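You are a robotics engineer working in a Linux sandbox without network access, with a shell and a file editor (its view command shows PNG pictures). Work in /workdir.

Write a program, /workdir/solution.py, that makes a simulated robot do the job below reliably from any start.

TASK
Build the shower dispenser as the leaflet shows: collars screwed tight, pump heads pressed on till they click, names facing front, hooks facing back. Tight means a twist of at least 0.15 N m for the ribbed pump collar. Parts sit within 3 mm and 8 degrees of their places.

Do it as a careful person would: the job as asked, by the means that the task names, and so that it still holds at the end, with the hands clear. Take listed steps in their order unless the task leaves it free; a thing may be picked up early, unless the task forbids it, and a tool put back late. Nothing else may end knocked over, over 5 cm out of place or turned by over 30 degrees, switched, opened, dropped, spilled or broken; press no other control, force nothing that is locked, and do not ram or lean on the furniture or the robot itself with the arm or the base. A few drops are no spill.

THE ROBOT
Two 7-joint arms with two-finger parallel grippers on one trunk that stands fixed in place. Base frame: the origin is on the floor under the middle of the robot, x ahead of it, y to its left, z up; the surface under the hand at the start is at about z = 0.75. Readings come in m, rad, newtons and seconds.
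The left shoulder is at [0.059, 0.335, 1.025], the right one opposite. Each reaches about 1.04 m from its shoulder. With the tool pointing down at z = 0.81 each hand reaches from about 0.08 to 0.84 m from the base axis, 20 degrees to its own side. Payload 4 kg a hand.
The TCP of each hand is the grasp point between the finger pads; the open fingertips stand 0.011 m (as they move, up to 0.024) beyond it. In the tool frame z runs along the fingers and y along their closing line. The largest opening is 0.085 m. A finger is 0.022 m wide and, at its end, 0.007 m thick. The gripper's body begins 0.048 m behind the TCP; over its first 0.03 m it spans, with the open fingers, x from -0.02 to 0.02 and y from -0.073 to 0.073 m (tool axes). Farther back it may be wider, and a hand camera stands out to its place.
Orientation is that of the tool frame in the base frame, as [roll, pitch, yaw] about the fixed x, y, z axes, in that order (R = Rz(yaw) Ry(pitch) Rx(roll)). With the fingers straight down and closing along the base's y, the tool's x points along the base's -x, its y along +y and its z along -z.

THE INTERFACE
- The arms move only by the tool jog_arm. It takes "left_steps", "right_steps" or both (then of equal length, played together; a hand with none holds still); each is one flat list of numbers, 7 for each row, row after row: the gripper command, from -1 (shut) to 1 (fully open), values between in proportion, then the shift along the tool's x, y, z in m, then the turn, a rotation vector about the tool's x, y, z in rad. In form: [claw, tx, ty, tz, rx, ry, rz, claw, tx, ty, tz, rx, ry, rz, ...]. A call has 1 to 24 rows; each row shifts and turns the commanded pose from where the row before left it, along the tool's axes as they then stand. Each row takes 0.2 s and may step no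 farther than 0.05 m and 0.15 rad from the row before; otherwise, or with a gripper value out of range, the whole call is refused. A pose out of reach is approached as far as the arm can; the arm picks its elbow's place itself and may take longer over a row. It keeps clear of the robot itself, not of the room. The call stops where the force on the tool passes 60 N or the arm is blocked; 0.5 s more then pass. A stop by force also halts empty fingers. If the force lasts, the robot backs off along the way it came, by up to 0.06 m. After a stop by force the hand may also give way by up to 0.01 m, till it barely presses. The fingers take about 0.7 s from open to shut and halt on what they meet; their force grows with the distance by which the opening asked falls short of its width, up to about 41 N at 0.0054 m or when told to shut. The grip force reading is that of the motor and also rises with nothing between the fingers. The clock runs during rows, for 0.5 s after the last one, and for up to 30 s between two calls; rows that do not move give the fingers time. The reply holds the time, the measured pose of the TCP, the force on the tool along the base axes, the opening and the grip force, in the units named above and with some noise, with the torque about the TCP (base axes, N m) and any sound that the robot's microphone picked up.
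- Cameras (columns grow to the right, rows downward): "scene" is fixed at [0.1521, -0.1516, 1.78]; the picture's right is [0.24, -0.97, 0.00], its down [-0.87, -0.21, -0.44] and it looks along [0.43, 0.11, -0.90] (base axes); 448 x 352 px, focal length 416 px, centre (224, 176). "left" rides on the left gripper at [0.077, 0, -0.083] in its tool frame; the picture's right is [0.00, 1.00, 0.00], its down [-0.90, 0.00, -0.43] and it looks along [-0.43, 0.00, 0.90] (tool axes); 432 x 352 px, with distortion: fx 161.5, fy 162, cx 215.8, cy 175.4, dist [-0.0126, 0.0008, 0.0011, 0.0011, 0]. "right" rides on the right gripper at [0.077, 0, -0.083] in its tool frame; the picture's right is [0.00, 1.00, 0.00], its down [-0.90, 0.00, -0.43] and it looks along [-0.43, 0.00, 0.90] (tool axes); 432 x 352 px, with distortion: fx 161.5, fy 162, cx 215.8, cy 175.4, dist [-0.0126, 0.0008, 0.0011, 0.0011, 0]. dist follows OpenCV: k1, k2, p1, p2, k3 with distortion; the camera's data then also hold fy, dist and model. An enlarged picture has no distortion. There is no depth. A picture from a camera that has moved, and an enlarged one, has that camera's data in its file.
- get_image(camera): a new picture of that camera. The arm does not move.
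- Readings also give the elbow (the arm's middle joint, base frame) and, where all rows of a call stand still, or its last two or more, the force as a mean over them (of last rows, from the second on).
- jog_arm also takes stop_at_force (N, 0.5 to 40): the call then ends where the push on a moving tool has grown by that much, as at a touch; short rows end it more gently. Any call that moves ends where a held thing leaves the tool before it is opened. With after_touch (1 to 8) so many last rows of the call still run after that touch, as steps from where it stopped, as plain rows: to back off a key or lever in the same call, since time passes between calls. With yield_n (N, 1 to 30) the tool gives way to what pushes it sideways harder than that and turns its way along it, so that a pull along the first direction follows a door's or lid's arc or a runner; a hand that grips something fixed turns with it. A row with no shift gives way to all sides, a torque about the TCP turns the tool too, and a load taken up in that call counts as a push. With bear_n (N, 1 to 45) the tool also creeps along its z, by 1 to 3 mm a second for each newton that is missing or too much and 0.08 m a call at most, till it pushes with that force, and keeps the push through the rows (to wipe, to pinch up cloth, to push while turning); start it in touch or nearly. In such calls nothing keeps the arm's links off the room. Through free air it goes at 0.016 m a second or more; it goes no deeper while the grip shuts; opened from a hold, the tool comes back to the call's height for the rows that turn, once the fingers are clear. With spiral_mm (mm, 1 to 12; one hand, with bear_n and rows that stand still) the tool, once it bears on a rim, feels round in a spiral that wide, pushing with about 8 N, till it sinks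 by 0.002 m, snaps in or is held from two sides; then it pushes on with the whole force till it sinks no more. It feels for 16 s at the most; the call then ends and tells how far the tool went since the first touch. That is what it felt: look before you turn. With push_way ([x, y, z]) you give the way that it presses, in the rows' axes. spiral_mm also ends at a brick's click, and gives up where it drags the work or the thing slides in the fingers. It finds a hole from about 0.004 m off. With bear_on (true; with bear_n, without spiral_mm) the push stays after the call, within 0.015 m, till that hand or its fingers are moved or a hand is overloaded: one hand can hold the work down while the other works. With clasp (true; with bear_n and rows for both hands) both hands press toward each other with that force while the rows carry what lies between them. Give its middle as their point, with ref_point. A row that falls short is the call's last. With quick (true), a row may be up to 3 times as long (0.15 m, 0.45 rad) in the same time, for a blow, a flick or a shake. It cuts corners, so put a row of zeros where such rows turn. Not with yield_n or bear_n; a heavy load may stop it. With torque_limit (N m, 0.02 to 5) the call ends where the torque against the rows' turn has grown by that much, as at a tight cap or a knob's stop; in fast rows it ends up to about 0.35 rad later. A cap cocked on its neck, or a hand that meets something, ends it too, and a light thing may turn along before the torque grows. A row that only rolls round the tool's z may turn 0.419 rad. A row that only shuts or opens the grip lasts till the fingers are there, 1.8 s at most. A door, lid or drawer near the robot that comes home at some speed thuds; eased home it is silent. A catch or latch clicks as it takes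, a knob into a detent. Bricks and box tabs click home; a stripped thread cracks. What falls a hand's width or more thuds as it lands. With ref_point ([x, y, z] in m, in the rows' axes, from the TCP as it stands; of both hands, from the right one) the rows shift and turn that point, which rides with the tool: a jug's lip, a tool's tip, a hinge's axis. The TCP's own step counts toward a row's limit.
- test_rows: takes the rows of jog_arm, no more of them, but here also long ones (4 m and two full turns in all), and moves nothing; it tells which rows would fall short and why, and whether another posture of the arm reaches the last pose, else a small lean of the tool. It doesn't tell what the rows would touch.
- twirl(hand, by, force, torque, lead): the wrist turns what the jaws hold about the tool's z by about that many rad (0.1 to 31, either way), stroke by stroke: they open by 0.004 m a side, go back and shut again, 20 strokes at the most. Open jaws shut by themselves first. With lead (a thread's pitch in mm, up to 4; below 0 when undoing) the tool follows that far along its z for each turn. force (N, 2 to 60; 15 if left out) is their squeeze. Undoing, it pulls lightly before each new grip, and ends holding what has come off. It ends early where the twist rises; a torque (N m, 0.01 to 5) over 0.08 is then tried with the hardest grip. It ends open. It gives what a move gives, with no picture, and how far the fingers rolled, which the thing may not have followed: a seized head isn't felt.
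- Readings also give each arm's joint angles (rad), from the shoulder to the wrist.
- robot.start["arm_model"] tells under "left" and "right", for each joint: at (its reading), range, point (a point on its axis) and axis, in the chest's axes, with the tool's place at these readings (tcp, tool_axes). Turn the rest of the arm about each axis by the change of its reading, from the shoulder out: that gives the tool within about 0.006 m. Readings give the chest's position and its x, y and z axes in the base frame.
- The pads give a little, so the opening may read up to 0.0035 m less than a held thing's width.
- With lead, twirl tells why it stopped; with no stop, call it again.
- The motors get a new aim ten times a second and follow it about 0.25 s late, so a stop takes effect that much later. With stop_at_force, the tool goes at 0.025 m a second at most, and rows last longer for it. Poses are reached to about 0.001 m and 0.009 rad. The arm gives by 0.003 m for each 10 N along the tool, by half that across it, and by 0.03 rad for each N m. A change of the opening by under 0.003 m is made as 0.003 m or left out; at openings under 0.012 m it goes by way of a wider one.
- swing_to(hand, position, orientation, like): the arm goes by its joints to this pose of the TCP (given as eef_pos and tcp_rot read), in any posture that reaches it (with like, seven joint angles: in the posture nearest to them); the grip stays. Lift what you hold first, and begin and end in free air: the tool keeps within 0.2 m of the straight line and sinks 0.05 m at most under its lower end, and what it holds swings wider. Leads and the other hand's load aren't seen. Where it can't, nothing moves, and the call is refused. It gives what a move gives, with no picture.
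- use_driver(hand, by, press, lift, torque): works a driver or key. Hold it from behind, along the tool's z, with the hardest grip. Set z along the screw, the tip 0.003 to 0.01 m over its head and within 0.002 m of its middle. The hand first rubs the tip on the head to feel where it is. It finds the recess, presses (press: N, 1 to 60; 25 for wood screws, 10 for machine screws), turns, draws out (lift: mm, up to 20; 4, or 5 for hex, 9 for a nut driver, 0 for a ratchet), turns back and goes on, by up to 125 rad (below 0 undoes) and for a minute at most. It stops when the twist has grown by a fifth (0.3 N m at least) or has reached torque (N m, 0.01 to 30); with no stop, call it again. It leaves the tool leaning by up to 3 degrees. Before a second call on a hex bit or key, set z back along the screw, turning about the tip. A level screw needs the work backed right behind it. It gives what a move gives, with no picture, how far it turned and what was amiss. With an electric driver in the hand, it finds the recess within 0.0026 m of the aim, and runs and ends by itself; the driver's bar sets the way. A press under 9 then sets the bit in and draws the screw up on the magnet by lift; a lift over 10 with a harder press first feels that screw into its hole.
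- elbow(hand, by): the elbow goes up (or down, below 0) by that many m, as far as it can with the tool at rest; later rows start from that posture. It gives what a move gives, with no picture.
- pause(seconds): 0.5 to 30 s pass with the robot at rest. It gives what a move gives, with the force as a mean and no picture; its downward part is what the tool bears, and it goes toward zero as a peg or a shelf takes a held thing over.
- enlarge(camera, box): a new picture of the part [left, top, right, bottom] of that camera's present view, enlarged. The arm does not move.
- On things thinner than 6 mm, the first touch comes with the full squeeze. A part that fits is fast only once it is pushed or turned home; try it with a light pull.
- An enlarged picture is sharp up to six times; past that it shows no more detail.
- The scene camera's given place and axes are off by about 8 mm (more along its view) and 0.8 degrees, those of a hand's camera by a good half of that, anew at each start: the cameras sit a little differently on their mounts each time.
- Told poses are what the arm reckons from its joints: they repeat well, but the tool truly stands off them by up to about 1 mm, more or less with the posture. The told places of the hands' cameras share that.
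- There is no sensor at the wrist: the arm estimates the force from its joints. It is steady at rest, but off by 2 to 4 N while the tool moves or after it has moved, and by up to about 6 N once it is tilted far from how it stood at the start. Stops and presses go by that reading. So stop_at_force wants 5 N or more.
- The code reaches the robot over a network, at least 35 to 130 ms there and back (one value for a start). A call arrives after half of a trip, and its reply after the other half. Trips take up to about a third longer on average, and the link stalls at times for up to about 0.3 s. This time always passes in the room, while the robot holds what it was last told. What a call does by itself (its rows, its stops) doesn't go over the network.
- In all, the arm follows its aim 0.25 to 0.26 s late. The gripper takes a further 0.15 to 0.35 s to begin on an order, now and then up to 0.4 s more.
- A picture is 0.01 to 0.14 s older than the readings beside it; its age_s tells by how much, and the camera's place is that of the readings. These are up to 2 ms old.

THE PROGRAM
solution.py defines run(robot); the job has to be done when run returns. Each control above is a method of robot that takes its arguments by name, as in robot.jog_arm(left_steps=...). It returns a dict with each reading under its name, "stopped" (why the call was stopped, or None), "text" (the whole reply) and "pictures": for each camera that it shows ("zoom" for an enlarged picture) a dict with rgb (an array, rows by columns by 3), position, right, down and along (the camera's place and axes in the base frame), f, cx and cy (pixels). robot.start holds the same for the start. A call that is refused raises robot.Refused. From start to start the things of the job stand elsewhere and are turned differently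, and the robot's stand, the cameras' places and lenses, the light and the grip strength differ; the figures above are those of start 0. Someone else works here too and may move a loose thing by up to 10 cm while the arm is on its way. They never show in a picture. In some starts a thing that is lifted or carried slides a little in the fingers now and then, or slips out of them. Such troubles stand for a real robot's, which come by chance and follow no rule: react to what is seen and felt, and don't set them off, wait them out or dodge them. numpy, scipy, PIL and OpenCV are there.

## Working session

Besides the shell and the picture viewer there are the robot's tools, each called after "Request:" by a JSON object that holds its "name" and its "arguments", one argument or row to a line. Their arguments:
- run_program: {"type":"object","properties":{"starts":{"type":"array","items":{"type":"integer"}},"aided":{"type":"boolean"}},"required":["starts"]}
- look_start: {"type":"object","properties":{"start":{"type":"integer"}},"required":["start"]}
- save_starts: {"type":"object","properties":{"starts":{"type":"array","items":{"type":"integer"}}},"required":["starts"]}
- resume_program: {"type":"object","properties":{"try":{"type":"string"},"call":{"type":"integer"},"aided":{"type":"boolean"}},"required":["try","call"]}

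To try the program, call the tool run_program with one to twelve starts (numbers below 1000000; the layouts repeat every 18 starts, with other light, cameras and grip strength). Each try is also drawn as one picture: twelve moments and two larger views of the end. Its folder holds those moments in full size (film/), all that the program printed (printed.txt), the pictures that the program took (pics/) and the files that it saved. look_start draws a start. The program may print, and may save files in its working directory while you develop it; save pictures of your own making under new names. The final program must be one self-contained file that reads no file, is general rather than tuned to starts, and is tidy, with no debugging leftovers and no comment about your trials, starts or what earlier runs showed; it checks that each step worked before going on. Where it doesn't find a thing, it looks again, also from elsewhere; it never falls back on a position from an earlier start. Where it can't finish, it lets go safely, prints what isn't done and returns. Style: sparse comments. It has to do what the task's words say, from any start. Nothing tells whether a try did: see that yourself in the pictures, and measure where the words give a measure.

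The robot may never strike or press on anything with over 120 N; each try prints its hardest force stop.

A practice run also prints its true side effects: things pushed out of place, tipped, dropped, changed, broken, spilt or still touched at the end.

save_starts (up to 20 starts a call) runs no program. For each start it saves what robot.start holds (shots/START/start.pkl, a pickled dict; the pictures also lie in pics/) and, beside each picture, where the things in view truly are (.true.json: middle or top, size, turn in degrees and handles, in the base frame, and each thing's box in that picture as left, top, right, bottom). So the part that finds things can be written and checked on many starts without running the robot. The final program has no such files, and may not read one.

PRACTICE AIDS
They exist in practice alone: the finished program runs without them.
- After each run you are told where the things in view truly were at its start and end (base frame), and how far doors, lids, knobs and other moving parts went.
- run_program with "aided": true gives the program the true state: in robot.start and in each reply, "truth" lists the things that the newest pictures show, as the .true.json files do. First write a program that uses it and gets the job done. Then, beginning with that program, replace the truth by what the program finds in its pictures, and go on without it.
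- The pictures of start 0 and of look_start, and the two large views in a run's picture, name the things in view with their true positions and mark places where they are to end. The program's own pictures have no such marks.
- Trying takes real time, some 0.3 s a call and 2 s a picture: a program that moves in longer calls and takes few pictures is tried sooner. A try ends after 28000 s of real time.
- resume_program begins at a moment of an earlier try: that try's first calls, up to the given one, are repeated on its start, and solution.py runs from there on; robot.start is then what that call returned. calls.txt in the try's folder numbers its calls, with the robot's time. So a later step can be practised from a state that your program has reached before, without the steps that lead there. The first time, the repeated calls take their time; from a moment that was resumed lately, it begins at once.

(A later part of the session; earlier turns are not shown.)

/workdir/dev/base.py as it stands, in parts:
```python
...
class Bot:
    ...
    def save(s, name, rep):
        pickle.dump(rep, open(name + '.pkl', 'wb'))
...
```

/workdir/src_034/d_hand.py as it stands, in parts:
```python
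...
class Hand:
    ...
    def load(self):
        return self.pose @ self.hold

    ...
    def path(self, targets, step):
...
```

View /workdir/runs/034_start186/film.png

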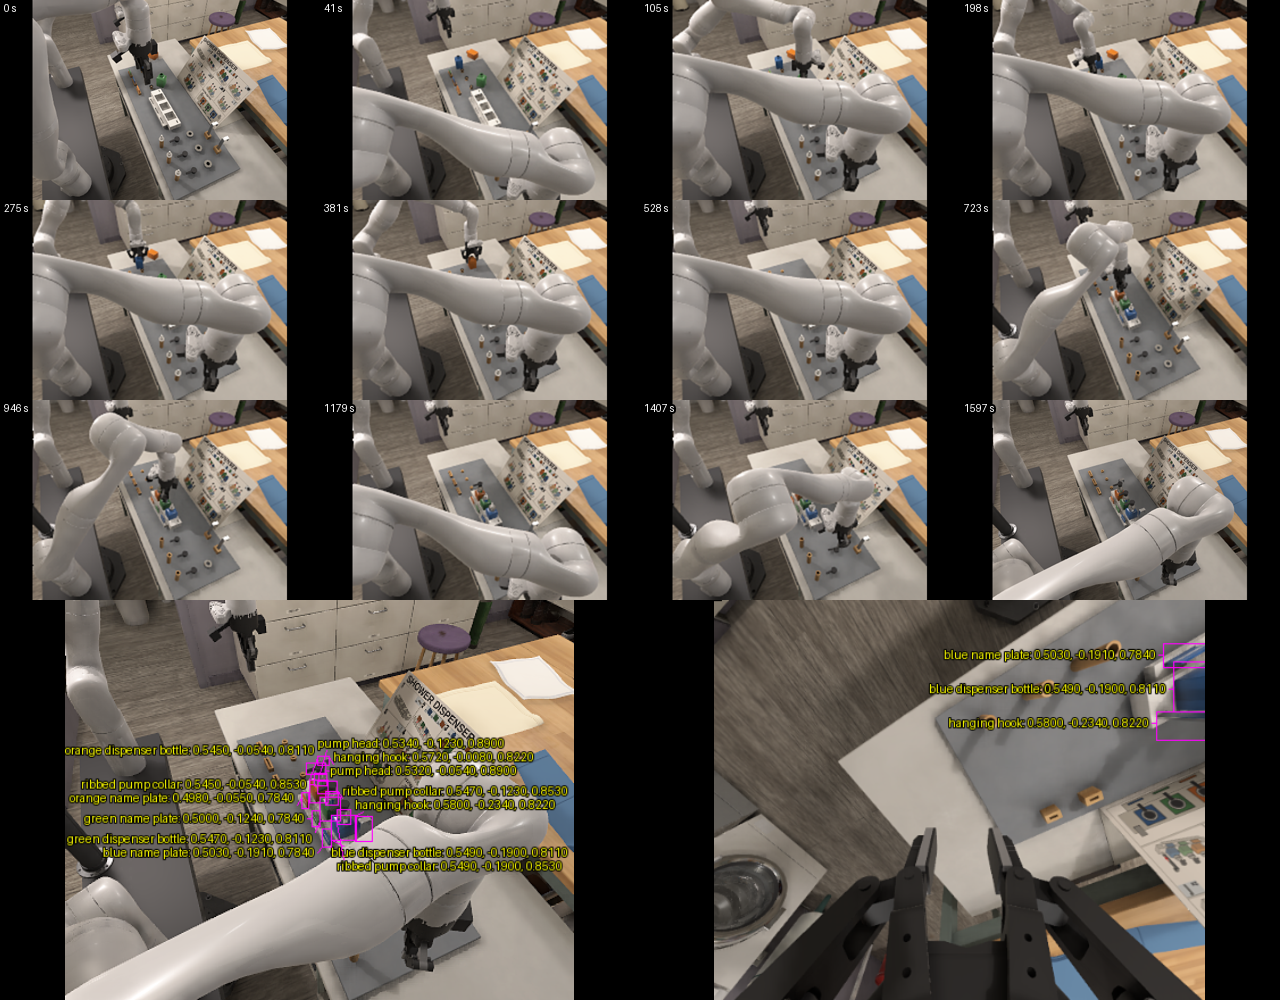

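Request:
{"name": "run_program", "arguments": {
  "starts": [183,184,188,190,193,195,196],
  "aided": false
}}

```text
start 183: the program ran to its end; ended at 1183 s after 636 calls; force stops 0; side effects: none; picture: runs/035_start183/film.png
truly, at the start (base frame, m): orange dispenser bottle middle [0.664, 0.327, 0.803], turned -131.0 degrees; neck seal middle [0.535, 0.365, 0.775], turned -90.0 degrees; dispenser pump middle [0.44, -0.165, 0.814], turned -90.0 degrees; orange name plate middle [0.455, 0.205, 0.78], turned -90.0 degrees; green dispenser bottle middle [0.4, 0.21, 0.803], turned 144.0 degrees; neck seal middle [0.535, 0.285, 0.775], turned -90.0 degrees; dispenser pump middle [0.44, -0.245, 0.814], turned -90.0 degrees; green name plate middle [0.455, 0.365, 0.78], turned -90.0 degrees; blue dispenser bottle middle [0.63, 0.441, 0.803], turned -85.0 degrees; neck seal middle [0.535, 0.205, 0.775], turned -90.0 degrees; dispenser pump middle [0.44, -0.325, 0.814], turned -90.0 degrees; blue name plate middle [0.455, 0.285, 0.78], turned -90.0 degrees; hanging hook middle [0.679, -0.205, 0.814], turned -90.0 degrees; hanging hook middle [0.679, -0.285, 0.814], turned -90.0 degrees; ribbed pump collar middle [0.59, -0.165, 0.769], turned -90.0 degrees; pump head middle [0.507, -0.165, 0.77], turned -90.0 degrees
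truly, at the end (base frame, m): orange dispenser bottle middle [0.545, 0.096, 0.811], turned -90.0 degrees; neck seal middle [0.545, 0.095, 0.852], turned -92.0 degrees; dispenser pump middle [0.545, 0.096, 0.837], turned -94.0 degrees; orange name plate middle [0.498, 0.094, 0.784], turned -89.0 degrees; green dispenser bottle middle [0.546, 0.028, 0.811], turned -180.0 degrees; neck seal middle [0.545, 0.028, 0.852], turned -76.0 degrees; dispenser pump middle [0.546, 0.028, 0.837], turned -94.0 degrees; green name plate middle [0.5, 0.026, 0.784], turned -89.0 degrees; blue dispenser bottle middle [0.547, -0.04, 0.811], turned -89.0 degrees; neck seal middle [0.547, -0.04, 0.852], turned -149.0 degrees; blue name plate middle [0.501, -0.041, 0.784], turned -89.0 degrees; hanging hook middle [0.573, 0.142, 0.822], turned -89.0 degrees; hanging hook middle [0.578, -0.084, 0.822], turned -89.0 degrees; ribbed pump collar middle [0.545, 0.096, 0.853], turned 69.0 degrees; pump head middle [0.532, 0.096, 0.891], turned -89.0 degrees; ribbed pump collar middle [0.546, 0.028, 0.853], turned 75.0 degrees

start 184: the program ran to its end; ended at 1209 s after 659 calls; force stops 0; side effects: none; picture: runs/035_start184/film.png
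truly, at the start (base frame, m): orange dispenser bottle middle [0.702, 0.295, 0.803], turned -86.0 degrees; neck seal middle [0.535, 0.365, 0.775], turned -90.0 degrees; dispenser pump middle [0.44, -0.165, 0.814], turned -90.0 degrees; orange name plate middle [0.455, 0.205, 0.78], turned -90.0 degrees; green dispenser bottle middle [0.65, 0.205, 0.803], turned -90.0 degrees; neck seal middle [0.535, 0.285, 0.775], turned -90.0 degrees; dispenser pump middle [0.44, -0.245, 0.814], turned -90.0 degrees; green name plate middle [0.455, 0.365, 0.78], turned -90.0 degrees; blue dispenser bottle middle [0.585, 0.23, 0.803], turned 180.0 degrees; neck seal middle [0.535, 0.205, 0.775], turned -90.0 degrees; dispenser pump middle [0.44, -0.325, 0.814], turned -90.0 degrees; blue name plate middle [0.455, 0.285, 0.78], turned -90.0 degrees; hanging hook middle [0.679, -0.205, 0.814], turned -90.0 degrees; hanging hook middle [0.679, -0.285, 0.814], turned -90.0 degrees; ribbed pump collar middle [0.59, -0.165, 0.769], turned -90.0 degrees; pump head middle [0.507, -0.165, 0.77], turned -90.0 degrees
truly, at the end (base frame, m): orange dispenser bottle middle [0.547, 0.095, 0.811], turned -91.0 degrees; neck seal middle [0.547, 0.095, 0.852], turned -93.0 degrees; dispenser pump middle [0.547, 0.096, 0.837], turned -77.0 degrees; orange name plate middle [0.501, 0.097, 0.784], turned -91.0 degrees; green dispenser bottle middle [0.546, 0.028, 0.811], turned -92.0 degrees; neck seal middle [0.546, 0.028, 0.852], turned -97.0 degrees; dispenser pump middle [0.546, 0.028, 0.837], turned -78.0 degrees; green name plate middle [0.5, 0.029, 0.784], turned -91.0 degrees; blue dispenser bottle middle [0.544, -0.041, 0.811], turned 179.0 degrees; neck seal middle [0.544, -0.041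, 0.852], turned -96.0 degrees; dispenser pump middle [0.544, -0.04, 0.837], turned -98.0 degrees; blue name plate middle [0.498, -0.039, 0.784], turned -91.0 degrees; hanging hook middle [0.578, 0.141, 0.821], turned -91.0 degrees; hanging hook middle [0.574, -0.085, 0.821], turned -91.0 degrees; ribbed pump collar middle [0.547, 0.095, 0.853], turned 80.0 degrees; pump head middle [0.535, 0.096, 0.891], turned -91.0 degrees
Looking again, as the blue bottle isn't where it was.

start 188: the program ran to its end; ended at 1230 s after 633 calls; force stops 0; side effects: none; picture: runs/035_start188/film.png
truly, at the start (base frame, m): orange dispenser bottle middle [0.587, 0.16, 0.803], turned -81.0 degrees; neck seal middle [0.535, 0.215, 0.775], turned -90.0 degrees; dispenser pump middle [0.44, -0.315, 0.814], turned -90.0 degrees; orange name plate middle [0.455, 0.055, 0.78], turned -90.0 degrees; green dispenser bottle middle [0.65, 0.055, 0.803], turned -90.0 degrees; neck seal middle [0.535, 0.135, 0.775], turned -90.0 degrees; dispenser pump middle [0.44, -0.395, 0.814], turned -90.0 degrees; green name plate middle [0.455, 0.215, 0.78], turned -90.0 degrees; blue dispenser bottle middle [0.676, 0.359, 0.773], turned -173.0 degrees; neck seal middle [0.535, 0.055, 0.775], turned -90.0 degrees; dispenser pump middle [0.44, -0.475, 0.814], turned -90.0 degrees; blue name plate middle [0.455, 0.135, 0.78], turned -90.0 degrees; hanging hook middle [0.679, -0.355, 0.814], turned -90.0 degrees; hanging hook middle [0.68, -0.435, 0.814], turned -90.0 degrees; ribbed pump collar middle [0.59, -0.315, 0.769], turned -90.0 degrees; pump head middle [0.507, -0.315, 0.77], turned -90.0 degrees
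truly, at the end (base frame, m): orange dispenser bottle middle [0.543, -0.055, 0.811], turned -89.0 degrees; neck seal middle [0.543, -0.055, 0.852], turned -127.0 degrees; orange name plate middle [0.497, -0.056, 0.784], turned -89.0 degrees; green dispenser bottle middle [0.545, -0.123, 0.811], turned -89.0 degrees; neck seal middle [0.545, -0.123, 0.852], turned -89.0 degrees; green name plate middle [0.499, -0.125, 0.784], turned -89.0 degrees; blue dispenser bottle middle [0.547, -0.191, 0.811], turned 90.0 degrees; neck seal middle [0.548, -0.191, 0.852], turned -82.0 degrees; blue name plate middle [0.5, -0.193, 0.784], turned -89.0 degrees; hanging hook middle [0.573, -0.009, 0.821], turned -89.0 degrees; hanging hook middle [0.578, -0.236, 0.821], turned -89.0 degrees; ribbed pump collar middle [0.543, -0.055, 0.853], turned 80.0 degrees; pump head middle [0.531, -0.055, 0.891], turned -89.0 degrees; ribbed pump collar middle [0.545, -0.123, 0.853], turned 95.0 degrees; pump head middle [0.533, -0.123, 0.891], turned -89.0 degrees; ribbed pump collar middle [0.547, -0.191, 0.853], turned 91.0 degrees

start 190: the program ran to its end; ended at 1179 s after 641 calls; force stops 0; side effects: none; picture: runs/035_start190/film.png
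truly, at the start (base frame, m): orange dispenser bottle middle [0.625, 0.391, 0.803], turned -110.0 degrees; neck seal middle [0.535, 0.315, 0.775], turned -90.0 degrees; dispenser pump middle [0.44, -0.215, 0.814], turned -90.0 degrees; orange name plate middle [0.455, 0.155, 0.78], turned -90.0 degrees; green dispenser bottle middle [0.595, 0.161, 0.803], turned 25.0 degrees; neck seal middle [0.535, 0.235, 0.775], turned -90.0 degrees; dispenser pump middle [0.44, -0.295, 0.814], turned -90.0 degrees; green name plate middle [0.455, 0.315, 0.78], turned -90.0 degrees; blue dispenser bottle middle [0.467, 0.387, 0.803], turned 105.0 degrees; neck seal middle [0.535, 0.155, 0.775], turned -90.0 degrees; dispenser pump middle [0.44, -0.375, 0.814], turned -90.0 degrees; blue name plate middle [0.455, 0.235, 0.78], turned -90.0 degrees; hanging hook middle [0.679, -0.255, 0.814], turned -90.0 degrees; hanging hook middle [0.679, -0.335, 0.814], turned -90.0 degrees; ribbed pump collar middle [0.59, -0.215, 0.769], turned -90.0 degrees; pump head middle [0.507, -0.215, 0.77], turned -90.0 degrees
truly, at the end (base frame, m): orange dispenser bottle middle [0.545, 0.046, 0.811], turned -90.0 degrees; neck seal middle [0.545, 0.046, 0.852], turned -95.0 degrees; dispenser pump middle [0.545, 0.047, 0.837], turned -98.0 degrees; orange name plate middle [0.499, 0.045, 0.784], turned -90.0 degrees; green dispenser bottle middle [0.545, -0.023, 0.811], turned 0.0 degrees; neck seal middle [0.544, -0.022, 0.852], turned -96.0 degrees; dispenser pump middle [0.544, -0.022, 0.837], turned -98.0 degrees; green name plate middle [0.498, -0.023, 0.784], turned -90.0 degrees; blue dispenser bottle middle [0.545, -0.09, 0.811], turned 90.0 degrees; neck seal middle [0.545, -0.091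, 0.852], turned -89.0 degrees; dispenser pump middle [0.545, -0.09, 0.837], turned -91.0 degrees; blue name plate middle [0.498, -0.091, 0.784], turned -90.0 degrees; hanging hook middle [0.576, 0.09, 0.821], turned -90.0 degrees; hanging hook middle [0.574, -0.135, 0.822], turned -90.0 degrees; ribbed pump collar middle [0.545, 0.046, 0.853], turned 79.0 degrees; pump head middle [0.533, 0.047, 0.89], turned -90.0 degrees

start 193: the program ran to its end; ended at 1300 s after 668 calls; force stops 0; side effects: none; picture: runs/035_start193/film.png
truly, at the start (base frame, m): orange dispenser bottle middle [0.409, 0.355, 0.803], turned 168.0 degrees; neck seal middle [0.535, 0.365, 0.775], turned -90.0 degrees; dispenser pump middle [0.44, -0.165, 0.814], turned -90.0 degrees; orange name plate middle [0.455, 0.205, 0.78], turned -90.0 degrees; green dispenser bottle middle [0.65, 0.205, 0.803], turned -90.0 degrees; neck seal middle [0.535, 0.285, 0.775], turned -90.0 degrees; dispenser pump middle [0.44, -0.245, 0.814], turned -90.0 degrees; green name plate middle [0.455, 0.365, 0.78], turned -90.0 degrees; blue dispenser bottle middle [0.634, 0.425, 0.803], turned 88.0 degrees; neck seal middle [0.535, 0.205, 0.775], turned -90.0 degrees; dispenser pump middle [0.44, -0.325, 0.814], turned -90.0 degrees; blue name plate middle [0.455, 0.285, 0.78], turned -90.0 degrees; hanging hook middle [0.679, -0.205, 0.814], turned -90.0 degrees; hanging hook middle [0.679, -0.285, 0.814], turned -90.0 degrees; ribbed pump collar middle [0.59, -0.165, 0.769], turned -90.0 degrees; pump head middle [0.507, -0.165, 0.77], turned -90.0 degrees
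truly, at the end (base frame, m): orange dispenser bottle middle [0.546, 0.095, 0.811], turned 180.0 degrees; neck seal middle [0.545, 0.095, 0.852], turned -83.0 degrees; orange name plate middle [0.499, 0.095, 0.784], turned -90.0 degrees; green dispenser bottle middle [0.546, 0.027, 0.811], turned -90.0 degrees; neck seal middle [0.545, 0.027, 0.852], turned -82.0 degrees; green name plate middle [0.499, 0.027, 0.784], turned -90.0 degrees; blue dispenser bottle middle [0.545, -0.041, 0.811], turned 90.0 degrees; neck seal middle [0.545, -0.04, 0.852], turned -102.0 degrees; blue name plate middle [0.499, -0.041, 0.784], turned -90.0 degrees; hanging hook middle [0.575, 0.14, 0.822], turned -90.0 degrees; hanging hook middle [0.574, -0.086, 0.822], turned -90.0 degrees; ribbed pump collar middle [0.546, 0.095, 0.853], turned 76.0 degrees; pump head middle [0.533, 0.095, 0.89], turned -89.0 degrees; ribbed pump collar middle [0.546, 0.027, 0.853], turned 74.0 degrees; pump head middle [0.533, 0.027, 0.89], turned -89.0 degrees; ribbed pump collar middle [0.545, -0.041, 0.853], turned 75.0 degrees
Looking again, as the green bottle isn't where it was.

start 195: the program ran to its end; ended at 1160 s after 624 calls; force stops 0; side effects: none; picture: runs/035_start195/film.png
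truly, at the start (base frame, m): orange dispenser bottle middle [0.703, 0.278, 0.803], turned 58.0 degrees; neck seal middle [0.535, 0.315, 0.775], turned -90.0 degrees; dispenser pump middle [0.44, -0.215, 0.814], turned -90.0 degrees; orange name plate middle [0.455, 0.155, 0.78], turned -90.0 degrees; green dispenser bottle middle [0.65, 0.155, 0.803], turned -90.0 degrees; neck seal middle [0.535, 0.235, 0.775], turned -90.0 degrees; dispenser pump middle [0.44, -0.295, 0.814], turned -90.0 degrees; green name plate middle [0.455, 0.315, 0.78], turned -90.0 degrees; blue dispenser bottle middle [0.607, 0.353, 0.803], turned 139.0 degrees; neck seal middle [0.535, 0.155, 0.775], turned -90.0 degrees; dispenser pump middle [0.44, -0.375, 0.814], turned -90.0 degrees; blue name plate middle [0.455, 0.235, 0.78], turned -90.0 degrees; hanging hook middle [0.679, -0.255, 0.814], turned -90.0 degrees; hanging hook middle [0.679, -0.335, 0.814], turned -90.0 degrees; ribbed pump collar middle [0.59, -0.215, 0.769], turned -90.0 degrees; pump head middle [0.507, -0.215, 0.77], turned -90.0 degrees
truly, at the end (base frame, m): orange dispenser bottle middle [0.546, 0.045, 0.811], turned 90.0 degrees; neck seal middle [0.545, 0.045, 0.852], turned -90.0 degrees; orange name plate middle [0.499, 0.045, 0.784], turned -90.0 degrees; green dispenser bottle middle [0.545, -0.023, 0.811], turned -91.0 degrees; neck seal middle [0.545, -0.023, 0.852], turned -71.0 degrees; green name plate middle [0.499, -0.023, 0.784], turned -90.0 degrees; blue dispenser bottle middle [0.545, -0.091, 0.811], turned 179.0 degrees; neck seal middle [0.545, -0.091, 0.852], turned -80.0 degrees; blue name plate middle [0.499, -0.09, 0.784], turned -90.0 degrees; hanging hook middle [0.575, 0.09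, 0.822], turned -90.0 degrees; hanging hook middle [0.575, -0.136, 0.822], turned -90.0 degrees; ribbed pump collar middle [0.546, 0.045, 0.853], turned 68.0 degrees; pump head middle [0.533, 0.045, 0.891], turned -90.0 degrees; ribbed pump collar middle [0.545, -0.023, 0.853], turned 72.0 degrees; pump head middle [0.533, -0.023, 0.891], turned -90.0 degrees; ribbed pump collar middle [0.545, -0.091, 0.853], turned 75.0 degrees

start 196: the program ran to its end; ended at 1168 s after 624 calls; force stops 0; side effects: none; picture: runs/035_start196/film.png
truly, at the start (base frame, m): orange dispenser bottle middle [0.598, 0.286, 0.803], turned -33.0 degrees; neck seal middle [0.535, 0.265, 0.775], turned -90.0 degrees; dispenser pump middle [0.44, -0.265, 0.814], turned -90.0 degrees; orange name plate middle [0.455, 0.105, 0.78], turned -90.0 degrees; green dispenser bottle middle [0.605, 0.115, 0.803], turned 66.0 degrees; neck seal middle [0.535, 0.185, 0.775], turned -90.0 degrees; dispenser pump middle [0.44, -0.345, 0.814], turned -90.0 degrees; green name plate middle [0.455, 0.265, 0.78], turned -90.0 degrees; blue dispenser bottle middle [0.51, 0.332, 0.803], turned -7.0 degrees; neck seal middle [0.535, 0.105, 0.775], turned -90.0 degrees; dispenser pump middle [0.44, -0.425, 0.814], turned -90.0 degrees; blue name plate middle [0.455, 0.185, 0.78], turned -90.0 degrees; hanging hook middle [0.679, -0.305, 0.814], turned -90.0 degrees; hanging hook middle [0.679, -0.385, 0.814], turned -90.0 degrees; ribbed pump collar middle [0.59, -0.265, 0.769], turned -90.0 degrees; pump head middle [0.507, -0.265, 0.77], turned -90.0 degrees
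truly, at the end (base frame, m): orange dispenser bottle middle [0.541, -0.007, 0.811], turned 2.0 degrees; neck seal middle [0.541, -0.007, 0.852], turned -58.0 degrees; orange name plate middle [0.495, -0.008, 0.784], turned -88.0 degrees; green dispenser bottle middle [0.543, -0.074, 0.811], turned 91.0 degrees; neck seal middle [0.543, -0.075, 0.852], turned -109.0 degrees; green name plate middle [0.497, -0.075, 0.784], turned -88.0 degrees; blue dispenser bottle middle [0.545, -0.143, 0.811], turned 2.0 degrees; neck seal middle [0.544, -0.142, 0.852], turned -120.0 degrees; blue name plate middle [0.499, -0.143, 0.784], turned -88.0 degrees; hanging hook middle [0.57, 0.04, 0.822], turned -88.0 degrees; hanging hook middle [0.577, -0.187, 0.821], turned -88.0 degrees; ribbed pump collar middle [0.541, -0.007, 0.853], turned 95.0 degrees; pump head middle [0.528, -0.008, 0.891], turned -89.0 degrees; ribbed pump collar middle [0.543, -0.074, 0.853], turned 69.0 degrees; pump head middle [0.531, -0.074, 0.891], turned -89.0 degrees; ribbed pump collar middle [0.545, -0.143, 0.853], turned 94.0 degrees
Looking again, as the blue bottle isn't where it was.
```

```bash
cd /workdir && md5sum solution.py runs/03[45]_start*/solution.py && for d in runs/03[45]_start*; do echo "== $d: $(ls $d/pics | wc -l) files; last:"; ls $d/pics | tail -4 | tr '\n' ' '; echo; done; head -5 runs/035_start183/calls.txt | cut -c1-300; grep -n -i "twirl\|torque_limit" runs/035_start183/calls.txt | cut -c1-260 | head -30
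```

```text
d8d851ac633500808de1f625b27c6c97  solution.py
d8d851ac633500808de1f625b27c6c97  runs/034_start181/solution.py
d8d851ac633500808de1f625b27c6c97  runs/034_start186/solution.py
d8d851ac633500808de1f625b27c6c97  runs/034_start191/solution.py
d8d851ac633500808de1f625b27c6c97  runs/035_start183/solution.py
d8d851ac633500808de1f625b27c6c97  runs/035_start184/solution.py
d8d851ac633500808de1f625b27c6c97  runs/035_start188/solution.py
d8d851ac633500808de1f625b27c6c97  runs/035_start190/solution.py
d8d851ac633500808de1f625b27c6c97  runs/035_start193/solution.py
d8d851ac633500808de1f625b27c6c97  runs/035_start195/solution.py
d8d851ac633500808de1f625b27c6c97  runs/035_start196/solution.py
== runs/034_start181: 266 files; last:
683_zoom.json 683_zoom.png 688_zoom.json 688_zoom.png 
== runs/034_start186: 398 files; last:
880_zoom.json 880_zoom.png 885_zoom.json 885_zoom.png 
== runs/034_start191: 276 files; last:
681_zoom.json 681_zoom.png 687_zoom.json 687_zoom.png 
== runs/035_start183: 266 files; last:
668_zoom.json 668_zoom.png 686_zoom.json 686_zoom.png 
== runs/035_start184: 280 files; last:
696_zoom.json 696_zoom.png 710_zoom.json 710_zoom.png 
== runs/035_start188: 272 files; last:
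679_zoom.json 679_zoom.png 684_zoom.json 684_zoom.png 
== runs/035_start190: 272 files; last:
687_zoom.json 687_zoom.png 692_zoom.json 692_zoom.png 
== runs/035_start193: 278 files; last:
716_zoom.json 716_zoom.png 721_zoom.json 721_zoom.png 
== runs/035_start195: 268 files; last:
665_zoom.json 665_zoom.png 673_zoom.json 673_zoom.png 
== runs/035_start196: 276 files; last:
671_zoom.json 671_zoom.png 677_zoom.json 677_zoom.png 
1 0.1 s enlarge
2 5.0 s jog_arm
3 10.5 s jog_arm
4 12.9 s jog_arm
5 12.9 s enlarge
```

```bash
cd /workdir && grep -n "def \|^class " solution.py | sed -n 1,220p
```

```text
20:class Trouble(Exception):
24:class Lost(Trouble):
28:class Slipped(Lost):
32:def turn(vector):
36:def turn_vector(matrix):
40:def frame(place=(0, 0, 0), axes=np.eye(3)):
46:def shifted(pose, by):
50:def inverse(pose):
54:def apply(pose, points):
58:def unit(v):
62:def wrap(angle, period=2 * np.pi):
66:def angle_between(a, b):
70:def swing(a, b):
75:def heading(axes):
79:def downward(place, yaw=0.0):
83:def square_grid(span, step, heights=(0,)):
88:def lowest(shape, pose):
92:def best_of(options):
97:class Shape:
104:    def __init__(self, boxes=(), cones=(), rings=(), frames=(), lines=(), fillers=(), spacing=2.0):
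133:    def along(self, a, b):
138:    def outline(self, eye):
149:    def hides(self, points, eye, margin=-0.15 * MM):
159:    def gap(self, points):
163:    def seen_from(self, eye):
168:def finger_reach(opening):
172:def gripper_boxes(opening):
182:def gripper(opening, sweep=0):
238:class Rest:
241:    def __init__(self, height, axes=np.eye(3), period=WHOLE, play=0.15, holder=None):
246:    def beside_mat(self):
253:def grip_at(width, x, z, twist, slant=0, flip=0, centre=0):
259:def slanted(width, twists, *places, centre=0):
268:def pinches(shape, pose, level):
291:class Kind:
295:    def __init__(self, name, shape, period, seat, entry, inside, hidden, grasps, stored=None, standing=None, lying=(),
302:    def rests(self, anyhow):
309:    def leanings(self):
357:class Part:
358:    def __init__(self, kind, pose, rest, quality, colour=None):
362:    def __str__(self):
365:    def matches(self, other):
369:    def seated(self):
373:    def middle(self):
377:    def cloud(self):
381:class View:
384:    def __init__(self, picture, mount, tool, opening):
405:    def tint(self, colour, saturation):
409:    def filled(self, colour, point):
414:    def edge_field(self, reach):
427:    def camera(self):
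430:    def project(self, points):
434:    def on_level(self, pixels, height):
440:    def shows(self, points, margin=0.3 * MM):
446:    def pixel_size(self, point):
449:    def read(self, image, points):
452:    def edges_of(self, shape, pose, floor=-np.inf, others=(), anywhere=False):
466:    def nearest_edges(self, pixels, normals, reach):
483:def sample(image, pixels):
488:def both_ways(normals):
493:def balanced(total, count):
498:def support(shape, pose, views, floor=-np.inf, others=()):
513:def fit(shape, pose, views, spread, axes=np.eye(3), reach=2.5 * MM, floor=-np.inf, others=(), mount_spread=None,
547:def match(shape, poses, shifts, views, slack, floor=-np.inf, others=(), points_used=70):
572:def colour_share(shape, pose, colour, views, floor=-np.inf, others=()):
585:def candidates(shape, rest, level, views, low, high, colour=None, grid=2.5 * MM, yaws=None, tile=0.09):
618:def base_near(pose, view):
626:def refined(kind, rest, level, pose, views, colour=None, reach=3 * MM, others=()):
645:def askew(kind, level, pose, views, colour, others, reach=6 * MM):
654:def coloured_bodies(colour, level, views, low, high, step=6 * MM):
673:def askew_bottles(colour, level, views, low, high, others):
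689:def leaning(kind, level, views, low, high, colour, others):
697:def perched(kind, seat, view):
709:def spot(kind, level, views, low, high, colour=None, others=(), anyhow=False, tries=20):
730:def held_pose(kind, hold, view):
735:    def guesses(axis, angles, shifts, count=3, slack=0.4 * MM):
741:    def best_fit(poses, aside=0.3 * MM, along=MM, swinging=0.002):
766:def lettering(pose, view):
775:class Link:
778:    def __init__(self, robot):
781:    def do(self, control, **arguments):
787:class Hand:
793:    def __init__(self, link, name):
802:    def reading(self, key):
806:    def pose(self):
811:    def opening(self):
815:    def load(self):
819:    def knows_hold(self):
822:    def attitude(self, pose):
827:    def least_yaw(self, place):
832:    def within_reach(self, pose, spare=0.0):
838:    def suits(self, pose):
848:    def easy(self, place):
851:    def send(self, poses, **options):
873:    def near(self, pose, slack=1.0):
878:    def path(self, targets, step):
894:    def go(self, *targets, step=0.04):
908:    def unwind(self):
919:    def trim(self, point, place, ways=(1, 1, 0)):
926:    def bump(self, by, force=6, step=2 * MM):
930:    def feel(self, by, force=6, step=2 * MM):
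941:    def push(self, way, force):
948:    def grip(self, opening):
952:    def take(self, soft=False):
964:    def lose(self):
968:    def check_grip(self):
972:    def check_hold(self, axis=Z):
976:    def let_go(self):
980:    def sight_pads(self):
988:    def look(self, points, border=8 * MM):
1009:def corners(centre, half):
1013:def spun(pose, angle):
1017:def alike(pose, other):
1022:def gap_between(shape, pose, other, at):
1027:class Job:
1028:    def __init__(self, robot):
1037:    def hand_for(self, kind):
1040:    def colour_for(self, kind, column):
1043:    def loose(self, kind, colour):
1046:    def bottles_near(self, part):
1050:    def fitted(self, kind, column):
1055:    def level(self, hand):
1058:    def obstacles(self, hand, *but):
1063:    def clearance(self, hand, shape, pose, *but):
1070:    def skyline(self, hand):
1072:        def cells(points):
1081:    def travel(self, hand, target):
1106:    def park(self, hand):
1111:    def find_base(self, hand):
1125:    def calibrate(self, hand):
1139:        def misfit(x):
1159:    def take_bearings(self, hand):
1177:    def base_in_view(self, hand, span):
1179:        def others(pose):
1183:        def judged(pose):
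1198:    def check_base(self, hand):
1215:    def read_leaflet(self, hand):
1237:    def side_of(self, hand, inner):
1242:    def overview(self, hand, low, high, height):
1255:    def needed(self, kind, colour):
1258:    def times_missed(self, part):
1261:    def doubt(self, hand, part):
1270:    def survey(self, hand, low, high, height=0.2, lost=None):
1290:    def search(self, hand, kind, colour, place, height):
1299:    def can_reach(self, hand, tool):
1302:    def grasp_for(self, hand, part, pose, slant, *but):
1317:    def miss(self, part, why):
1322:    def look_closely(self, hand, part, must_see=True):
1335:    def look_from_above(self, hand, part):
1339:    def look_in_hand(self, hand, also=()):
1348:    def pick(self, hand, part, slant=0):
1384:    def places_for(self, hand, rest, away_from):
1406:    def free_place(self, hand, away_from):
1428:    def put_down(self, hand, away_from=None):
1448:    def find_top(self, hand, plate):
1456:    def drag(self, hand, part):
1458:        def room(way):
1481:    def moves_for(self, hand, part):
1490:    def make_ready(self, hand, part):
1512:    def seat_for(self, hand, kind, column):
1519:    def tool_over(self, hand, seat, height):
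1526:    def aim_at(self, hand, column):
1554:    def height_over(self, hand, seat):
1557:    def lower_in(self, hand, seat, rings=4):
1575:    def twist(self, hand, step, rows, torque):
1582:    def tighten(self, hand):
1592:    def regrip(self, hand):
1601:    def screw(self, hand, seat):
1619:    def is_home(self, kind, height):
1622:    def press(self, hand, part):
1627:        def gauge(above):
1652:    def inspect(self, hand, part):
1666:    def leave_perched(self, hand, part, height):
1670:    def find_perched(self, hand, part):
1677:    def note_seated(self, hand, part, seat, column):
1680:    def secure(self, hand, part):
1693:    def put(self, hand, column):
1723:    def free_hand(self, hand):
1730:    def take_and_put(self, hand, part, column):
1741:    def mount_part(self, hand, kind, column):
1761:    def build(self):
1781:    def give_up(self):
1791:def run(robot):
```

```bash
cd /workdir && sed -n 1505,1799p solution.py
```

```text
                self.put_down(hand, None if thing is part else part)
        if not part.rest.holder:
            self.drag(hand, part)
        self.miss(part, "can't be got at")

    # Fitting

    def seat_for(self, hand, kind, column):
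        seat = hand.base @ frame(kind.seat + Y * column * (113 if kind is HOOKS else PITCH) * MM)
        if kind in GOES_ON:
            below = self.fitted(GOES_ON[kind][0], column)
            seat[:2, 3] = apply(below.pose, Z * below.kind.top)[:2]
        return seat

    def tool_over(self, hand, seat, height):
        """The tool's pose that holds its part so high over the point of entry, turned as suits the wrist."""
        kind = hand.part.kind
        wish = hand.side * QUARTER if kind is BOTTLES else 0
        poses = [spun(seat, twist) @ inverse(hand.hold) for twist in np.arange(0, WHOLE, kind.period or DEG)]
        return shifted(min(poses, key=lambda pose: abs(hand.attitude(pose)[1] - wish)), (kind.entry + height) * Z)

    def aim_at(self, hand, column):
        """Carries the held part over its seat and looks at it and at what it goes on. Returns the seat."""
        kind = hand.part.kind
        aside = 14 * MM * hand.side * Y * (kind is HEADS)  # else the spout hides the pump's stem
        for _ in range(2):
            self.travel(hand, shifted(self.tool_over(hand, self.seat_for(hand, kind, column), 0.028), aside))
            if self.check_base(hand):
                break
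        if kind not in GOES_ON:
            self.look_in_hand(hand)
            hand.check_hold()
            return self.seat_for(hand, kind, column)
        below = self.fitted(GOES_ON[kind][0], column)
        shape, floor = below.kind.shape, below.pose[2, 3] + GOES_ON[kind][1]
        view = self.look_in_hand(hand, below.cloud[below.cloud[:, 2] > floor])
        hand.check_hold()
        load, shifts = [(kind.shape, hand.load)], square_grid(4 * MM, 0.5 * MM)
        scores = match(shape, [below.pose], shifts, [view], 0.3 * MM, floor, load, 150)
        least = 0.3
        for shift, reach in ((0 * X, 2 * MM), (shifts[scores.argmax()], MM)):
            pose = fit(shape, shifted(hand.base @ below.in_base, shift), [view], [MM, MM, 0, 0, 0, 0], reach=reach,
                       floor=floor, others=load)
            quality = support(shape, pose, [view], floor, load)
            if quality > least:
                least, below.pose = quality + 0.04, pose
        below.in_base = inverse(hand.base) @ below.pose
        return self.seat_for(hand, kind, column)

    def height_over(self, hand, seat):
        return hand.load[2, 3] - seat[2, 3]

    def lower_in(self, hand, seat, rings=4):
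        """Lowers the held part till it is past every rim, trying in rings round the seat where it meets one."""
        kind, counts = hand.part.kind, enumerate([1, *range(6, 4 * rings, 4)])
        offsets = [0.8 * MM * i * turn(Z * WHOLE * (k + i / 2) / n)[:, 0] for i, n in counts for k in range(n)]
        for count, offset in enumerate(offsets):
            hand.trim(hand.hold[:3, 3], seat[:3, 3] + offset)
            hand.bump(-Z * (self.height_over(hand, seat) + 4 * MM))
            if self.height_over(hand, seat) < kind.inside:
                return
            hand.check_grip()
            if count % 6 == 0:
                self.look_in_hand(hand)
                if self.height_over(hand, seat) < kind.inside:
                    return
                hand.check_hold()
            hand.send([shifted(hand.aim, Z * max(2.5 * MM, kind.entry - self.height_over(hand, seat)))] * 3)
        raise Lost(f"the {hand.part} doesn't go in")

    def twist(self, hand, step, rows, torque):
        """Turns the held collar, bearing on it so that the base stays put. True if the torque stopped it."""
        hand.aim = hand.pose
        stopped = hand.send([spun(hand.aim, step * k) for k in range(rows)], bear_n=15, torque_limit=torque)
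        hand.aim = hand.pose
        return stopped

    def tighten(self, hand):
        """Turns on in small steps while the twist grows. Returns its reading, of which about 0.15 N m is friction."""
        torques = [0]
        for count in range(11):
            self.twist(hand, 0.025, 4, 0.8)
            torques.append(hand.reading("ft_torque")[2])
            if np.mean(torques[-2:]) > 0.52 or count >= 3 and max(torques[-2:]) < 0.22:
                break
        return np.mean(torques[-2:])

    def regrip(self, hand):
        """Turns the open hand back. It rises first, since bearing down leaves the arm's aim too low."""
        place = hand.pose
        hand.grip(hand.width + 10 * MM)
        hand.go(shifted(place, 0.015 * Z))
        hand.go(downward(place[:3, 3] + 0.015 * Z), downward(place[:3, 3]), step=5 * MM)
        if not hand.take():
            raise Trouble("the collar isn't gripped")

    def screw(self, hand, seat):
        turned = 0
        for _ in range(30):
            start = hand.reading("joint angles")[6]
            if start < -1.6:
                self.regrip(hand)
                continue
            stopped = self.twist(hand, 0.18, min(24, int((start + 2.1) / 0.18) + 1), 0.26)
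            torque = self.tighten(hand) if stopped else 0
            turned += start - hand.reading("joint angles")[6]
            tight = torque > (0.36 if turned > THREAD else 0.52)
            if tight and (turned > 9 or self.height_over(hand, seat) < 3 * MM):
                return
            if tight:  # it is cocked on its thread
                self.twist(hand, -0.18, 2 + int((2.5 - hand.reading("joint angles")[6]) / 0.18), 1.0)
                turned = 0
        raise Trouble("the collar doesn't get tight")

    def is_home(self, kind, height):
        return height < 2.2 * MM and (kind is not HEADS or "snap" in self.link.heard)

    def press(self, hand, part):
        """Feels the part's top with the shut fingertips and presses it home. Returns how far it stays proud."""
        kind = part.kind
        home = frame(apply(part.pose, Z * kind.top) + finger_reach(0) * Z, turn(Z * hand.attitude(hand.aim)[1]) @ DOWN)

        def gauge(above):
            hand.go(shifted(home, above * Z))
            hand.feel((home - hand.aim)[:3, 3] - 5 * MM * Z, step=3 * MM)
            return hand.pose[2, 3] - home[2, 3]

        hand.grip(0)
        proud = gauge(kind.entry + 0.012)
        for force in {PUMPS: (40, 50), HEADS: (40, 50)}.get(kind, (15,)):
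            if not -2 * MM < proud < kind.inside + 2 * MM:
                break
            if kind is PUMPS:  # the fingertips would slip off its stem
                hand.grip(hand.width + 12 * MM)
                hand.feel(-0.028 * Z)
                hand.grip(0)
            hand.push(max(0, proud), force)
            if kind is PUMPS:
                hand.let_go()
                hand.go(shifted(home, (max(0, proud) + 8 * MM) * Z))
                hand.grip(0)
            proud = gauge(max(0, proud) + 5 * MM)
            if self.is_home(kind, proud):
                break
        hand.go(shifted(home, (max(0, proud) + 0.02) * Z))
        return proud

    def inspect(self, hand, part):
        """Whether the part is seen in its seat."""
        kind, seat = part.kind, part.pose
        floor = seat[2, 3] + kind.hidden
        view = hand.look(part.cloud[part.cloud[:, 2] > floor])
        spread = [MM, MM, 0.2 * MM, 0.005, 0.02 if kind is HOOKS else 0.002, 0.03 if kind.period else 0]
        leans = [seat @ frame(axes=turn(Y * a * DEG)) for a in ((0, 1.5, 3) if kind is HOOKS else (0,))]
        poses = [fit(kind.shape, pose, [view], spread, floor=floor, pivot=seat[:3, 3]) for pose in leans]
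        part.quality, pose = best_of((support(kind.shape, pose, [view], floor), pose) for pose in poses)
        if part.quality < 0.45 or np.linalg.norm(pose[:3, 3] - seat[:3, 3]) > 2.5 * MM:
            return False
        part.pose, part.in_base = pose, inverse(hand.base) @ pose
        return True

    def leave_perched(self, hand, part, height):
        part.pose, part.in_base = shifted(part.pose, height * Z), None
        part.rest = Rest((part.pose[2, 3] - self.level(hand)) / MM, period=part.kind.period, play=5)

    def find_perched(self, hand, part):
        """Looks for a part that has fallen onto its seat, where it may hang askew."""
        found = perched(part.kind, part.pose, hand.look(np.vstack([part.cloud, part.cloud + 0.025 * Z])))
        part.pose, part.rest, part.quality, part.in_base = found.pose, found.rest, found.quality, None
        if part.quality < 0.45:
            self.miss(part, "has fallen off its seat")

    def note_seated(self, hand, part, seat, column):
        part.pose, part.column, part.in_base = seat, column, inverse(hand.base) @ seat

    def secure(self, hand, part):
        """Presses a part home that has been let go in its seat. False if it stays proud."""
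        proud = self.press(hand, part)
        if proud < -2 * MM:
            self.miss(part, "isn't in its seat")
        if proud > 2.5 * MM and part.kind is PUMPS:
            raise Trouble("a pump is stuck above its seat")
        if proud > 2.5 * MM:
            self.leave_perched(hand, part, proud)
            return False
        self.inspect(hand, part)
        return True

    def put(self, hand, column):
        """Fits the held part and checks it. False if it is left loose over its seat, to be taken again."""
        part, kind = hand.part, hand.part.kind
        seat, fell, self.link.heard = self.seat_for(hand, kind, column), False, ""
        try:
            seat = self.aim_at(hand, column)
            hand.go(self.tool_over(hand, seat, 6 * MM), step=0.012)
            self.lower_in(hand, seat)
        except Slipped:
            fell = True
            if np.linalg.norm((hand.load - seat)[:2, 3]) > 0.02:
                raise
        hand.part = None
        self.parts.append(part)
        self.note_seated(hand, part, seat, column)
        if kind is COLLARS and not fell:
            self.screw(hand, seat)
        for force in () if fell else {PUMPS: (30, 40), HEADS: (30,), SEALS: (), COLLARS: ()}.get(kind, (14,)):
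            if self.height_over(hand, seat) > 2 * MM:
                hand.push(0 if kind is HEADS else self.height_over(hand, seat), force)
        home = not fell and self.is_home(kind, self.height_over(hand, seat))
        hand.let_go()
        hand.go(shifted(hand.aim, Z * max(0, part.cloud[:, 2].max() + 0.045 - hand.aim[2, 3])), step=0.015)
        if fell and kind in (COLLARS, HEADS):
            self.find_perched(hand, part)
            return False
        if kind is COLLARS or home and kind is not SEALS and self.inspect(hand, part):
            return True
        return self.secure(hand, part)

    def free_hand(self, hand):
        hand.aim = hand.pose
        if hand.part:
            self.put_down(hand)
        elif hand.claw < 1:
            hand.let_go()

    def take_and_put(self, hand, part, column):
        """A hook that has been stood up in its own seat stays there. False if the part is left loose."""
        self.make_ready(hand, part)
        seat = self.seat_for(hand, part.kind, column)
        if part.kind is HOOKS and alike(part.pose, seat) and part.pose[2, 3] < seat[2, 3] + 2.5 * MM:
            self.look_from_above(hand, part)
            self.note_seated(hand, part, seat, column)
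            return self.secure(hand, part)
        self.pick(hand, part)
        return self.put(hand, column)

    def mount_part(self, hand, kind, column):
        colour, mishap = self.colour_for(kind, column), False
        for attempt in range(9):
            try:
                if mishap:
                    self.free_hand(hand)
                    self.search(hand, kind, colour, hand.pose[:3, 3], 0.19 + 0.015 * (attempt % 4))
                    mishap = False
                if not self.loose(kind, colour):
                    raise Lost(f"no {kind.name} is found")
                part = min(self.loose(kind, colour), key=lambda p: abs(p.middle[1] - hand.base[1, 3]))
                if self.take_and_put(hand, part, column):
                    return
            except Lost as lost:
                if self.fitted(kind, column):
                    raise
                print(f"Looking again, as {lost}.")
                mishap = True
        raise Trouble(f"a {kind.name} can't be fitted")

    def build(self):
        left, right = self.left, self.right
        self.find_base(right)
        self.park(left)
        self.take_bearings(right)
        self.order = self.read_leaflet(right)
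        self.survey(right, *self.side_of(right, 0.11))
        self.park(right)
        self.take_bearings(left)
        self.survey(left, *self.side_of(left, 0.11))
        hand = left
        while self.steps:
            kind, column = self.steps[0]
            if self.hand_for(kind) is not hand:
                self.park(hand)
                hand = self.hand_for(kind)
            self.mount_part(hand, kind, column)
            del self.steps[0]
        self.park(hand)

    def give_up(self):
        """Puts down what is held and draws the hands clear."""
        for hand in (self.left, self.right) if self.site is not None else ():
            try:
                self.free_hand(hand)
                self.park(hand)
            except (Trouble, self.link.robot.Refused) as trouble:
                print(f"The {hand.name} hand isn't clear, as {trouble}.")


def run(robot):
    job = Job(robot)
    try:
        job.build()
    except (Trouble, robot.Refused) as trouble:
        places = {1: "left", 0: "middle", -1: "right"}
        print(f"Stopped, as {trouble}. Not done:",
              ", ".join(f"the {places[column]} {kind.name}" for kind, column in job.steps) or "clearing the hands")
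        job.give_up()
```

```bash
cd /workdir && python3 - <<'E'
from PIL import Image, ImageDraw
import glob,os
ds=sorted(glob.glob('runs/03[45]_start*'))
W=Image.new('RGB',(5*380,2*330))
for i,d in enumerate(ds):
    f=sorted(glob.glob(d+'/film/*.png'))[-1]
    im=Image.open(f); print(d,f,im.size)
E
ls runs/035_start183/pics | tail -24; cat runs/035_start183/pics/686_zoom.json
```

```text
runs/034_start181 runs/034_start181/film/11_1181s.png (640, 400)
runs/034_start186 runs/034_start186/film/11_1597s.png (640, 400)
runs/034_start191 runs/034_start191/film/11_1163s.png (640, 400)
runs/035_start183 runs/035_start183/film/11_1183s.png (640, 400)
runs/035_start184 runs/035_start184/film/11_1209s.png (640, 400)
runs/035_start188 runs/035_start188/film/11_1230s.png (640, 400)
runs/035_start190 runs/035_start190/film/11_1179s.png (640, 400)
runs/035_start193 runs/035_start193/film/11_1300s.png (640, 400)
runs/035_start195 runs/035_start195/film/11_1160s.png (640, 400)
runs/035_start196 runs/035_start196/film/11_1168s.png (640, 400)
630_zoom.json
630_zoom.png
633_zoom.json
633_zoom.png
639_zoom.json
639_zoom.png
644_zoom.json
644_zoom.png
645_zoom.json
645_zoom.png
650_zoom.json
650_zoom.png
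656_zoom.json
656_zoom.png
662_zoom.json
662_zoom.png
664_zoom.json
664_zoom.png
665_zoom.json
665_zoom.png
668_zoom.json
668_zoom.png
686_zoom.json
686_zoom.png
{"position": [0.5751, -0.032, 1.0153], "right": [0.9996, 0.0249, 0.0103], "down": [0.0214, -0.9663, 0.2567], "along": [0.0163, -0.2564, -0.9664], "f": 967.9, "cx": 238.9, "cy": 87.3, "age_s": 0.074}
```

```bash
cd /workdir && python3 - <<'E'
from PIL import Image, ImageDraw
import glob,os,json
import numpy as np
ds=sorted(glob.glob('runs/03[45]_start*'))
W=Image.new('RGB',(4*420,3*340))
for i,d in enumerate(ds):
    js=sorted(glob.glob(d+'/pics/*_zoom.json'))[-8:]
    # latest picture with the widest view
    fs=[(json.load(open(j))['f'],j) for j in js]
    wide=[j for f,j in fs if f<=min(x for x,_ in fs)*1.35]
    j=wide[-1]
    im=Image.open(j[:-5]+'.png').convert('RGB'); print(d,os.path.basename(j),im.size,[round(f) for f,_ in fs])
    im.thumbnail((420,340))
    W.paste(im,((i%4)*420,(i//4)*340))
    ImageDraw.Draw(W).text(((i%4)*420+4,(i//4)*340+4),d[-3:]+' '+os.path.basename(j)[:3],fill=(255,255,0))
W.save('dev/final_sheet.png')
W=Image.new('RGB',(4*420,3*340))
for i,d in enumerate(ds):
    f=sorted(glob.glob(d+'/film/*.png'))[-1]
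    im=Image.open(f).convert('RGB').crop((220,110,430,280)).resize((420,340),Image.LANCZOS)
    W.paste(im,((i%4)*420,(i//4)*340))
    ImageDraw.Draw(W).text(((i%4)*420+4,(i//4)*340+4),d[-3:],fill=(255,255,0))
W.save('dev/final_film_sheet.png')
E
```

```text
runs/034_start181 682_zoom.json (432, 349) [378, 807, 958, 959, 807, 288, 807, 958]
runs/034_start186 875_zoom.json (432, 349) [808, 959, 959, 811, 288, 808, 844, 958]
runs/034_start191 680_zoom.json (432, 349) [378, 819, 968, 968, 819, 292, 819, 968]
runs/035_start183 664_zoom.json (432, 349) [773, 958, 968, 773, 285, 782, 773, 968]
runs/035_start184 691_zoom.json (432, 349) [796, 959, 968, 807, 296, 807, 807, 958]
runs/035_start188 678_zoom.json (432, 349) [366, 733, 958, 955, 743, 287, 743, 968]
runs/035_start190 686_zoom.json (432, 349) [381, 840, 959, 959, 840, 296, 832, 959]
runs/035_start193 715_zoom.json (432, 349) [378, 810, 959, 959, 796, 291, 807, 959]
runs/035_start195 664_zoom.json (432, 349) [370, 785, 958, 959, 792, 288, 792, 959]
runs/035_start196 670_zoom.json (432, 349) [364, 733, 959, 968, 754, 294, 754, 959]
```

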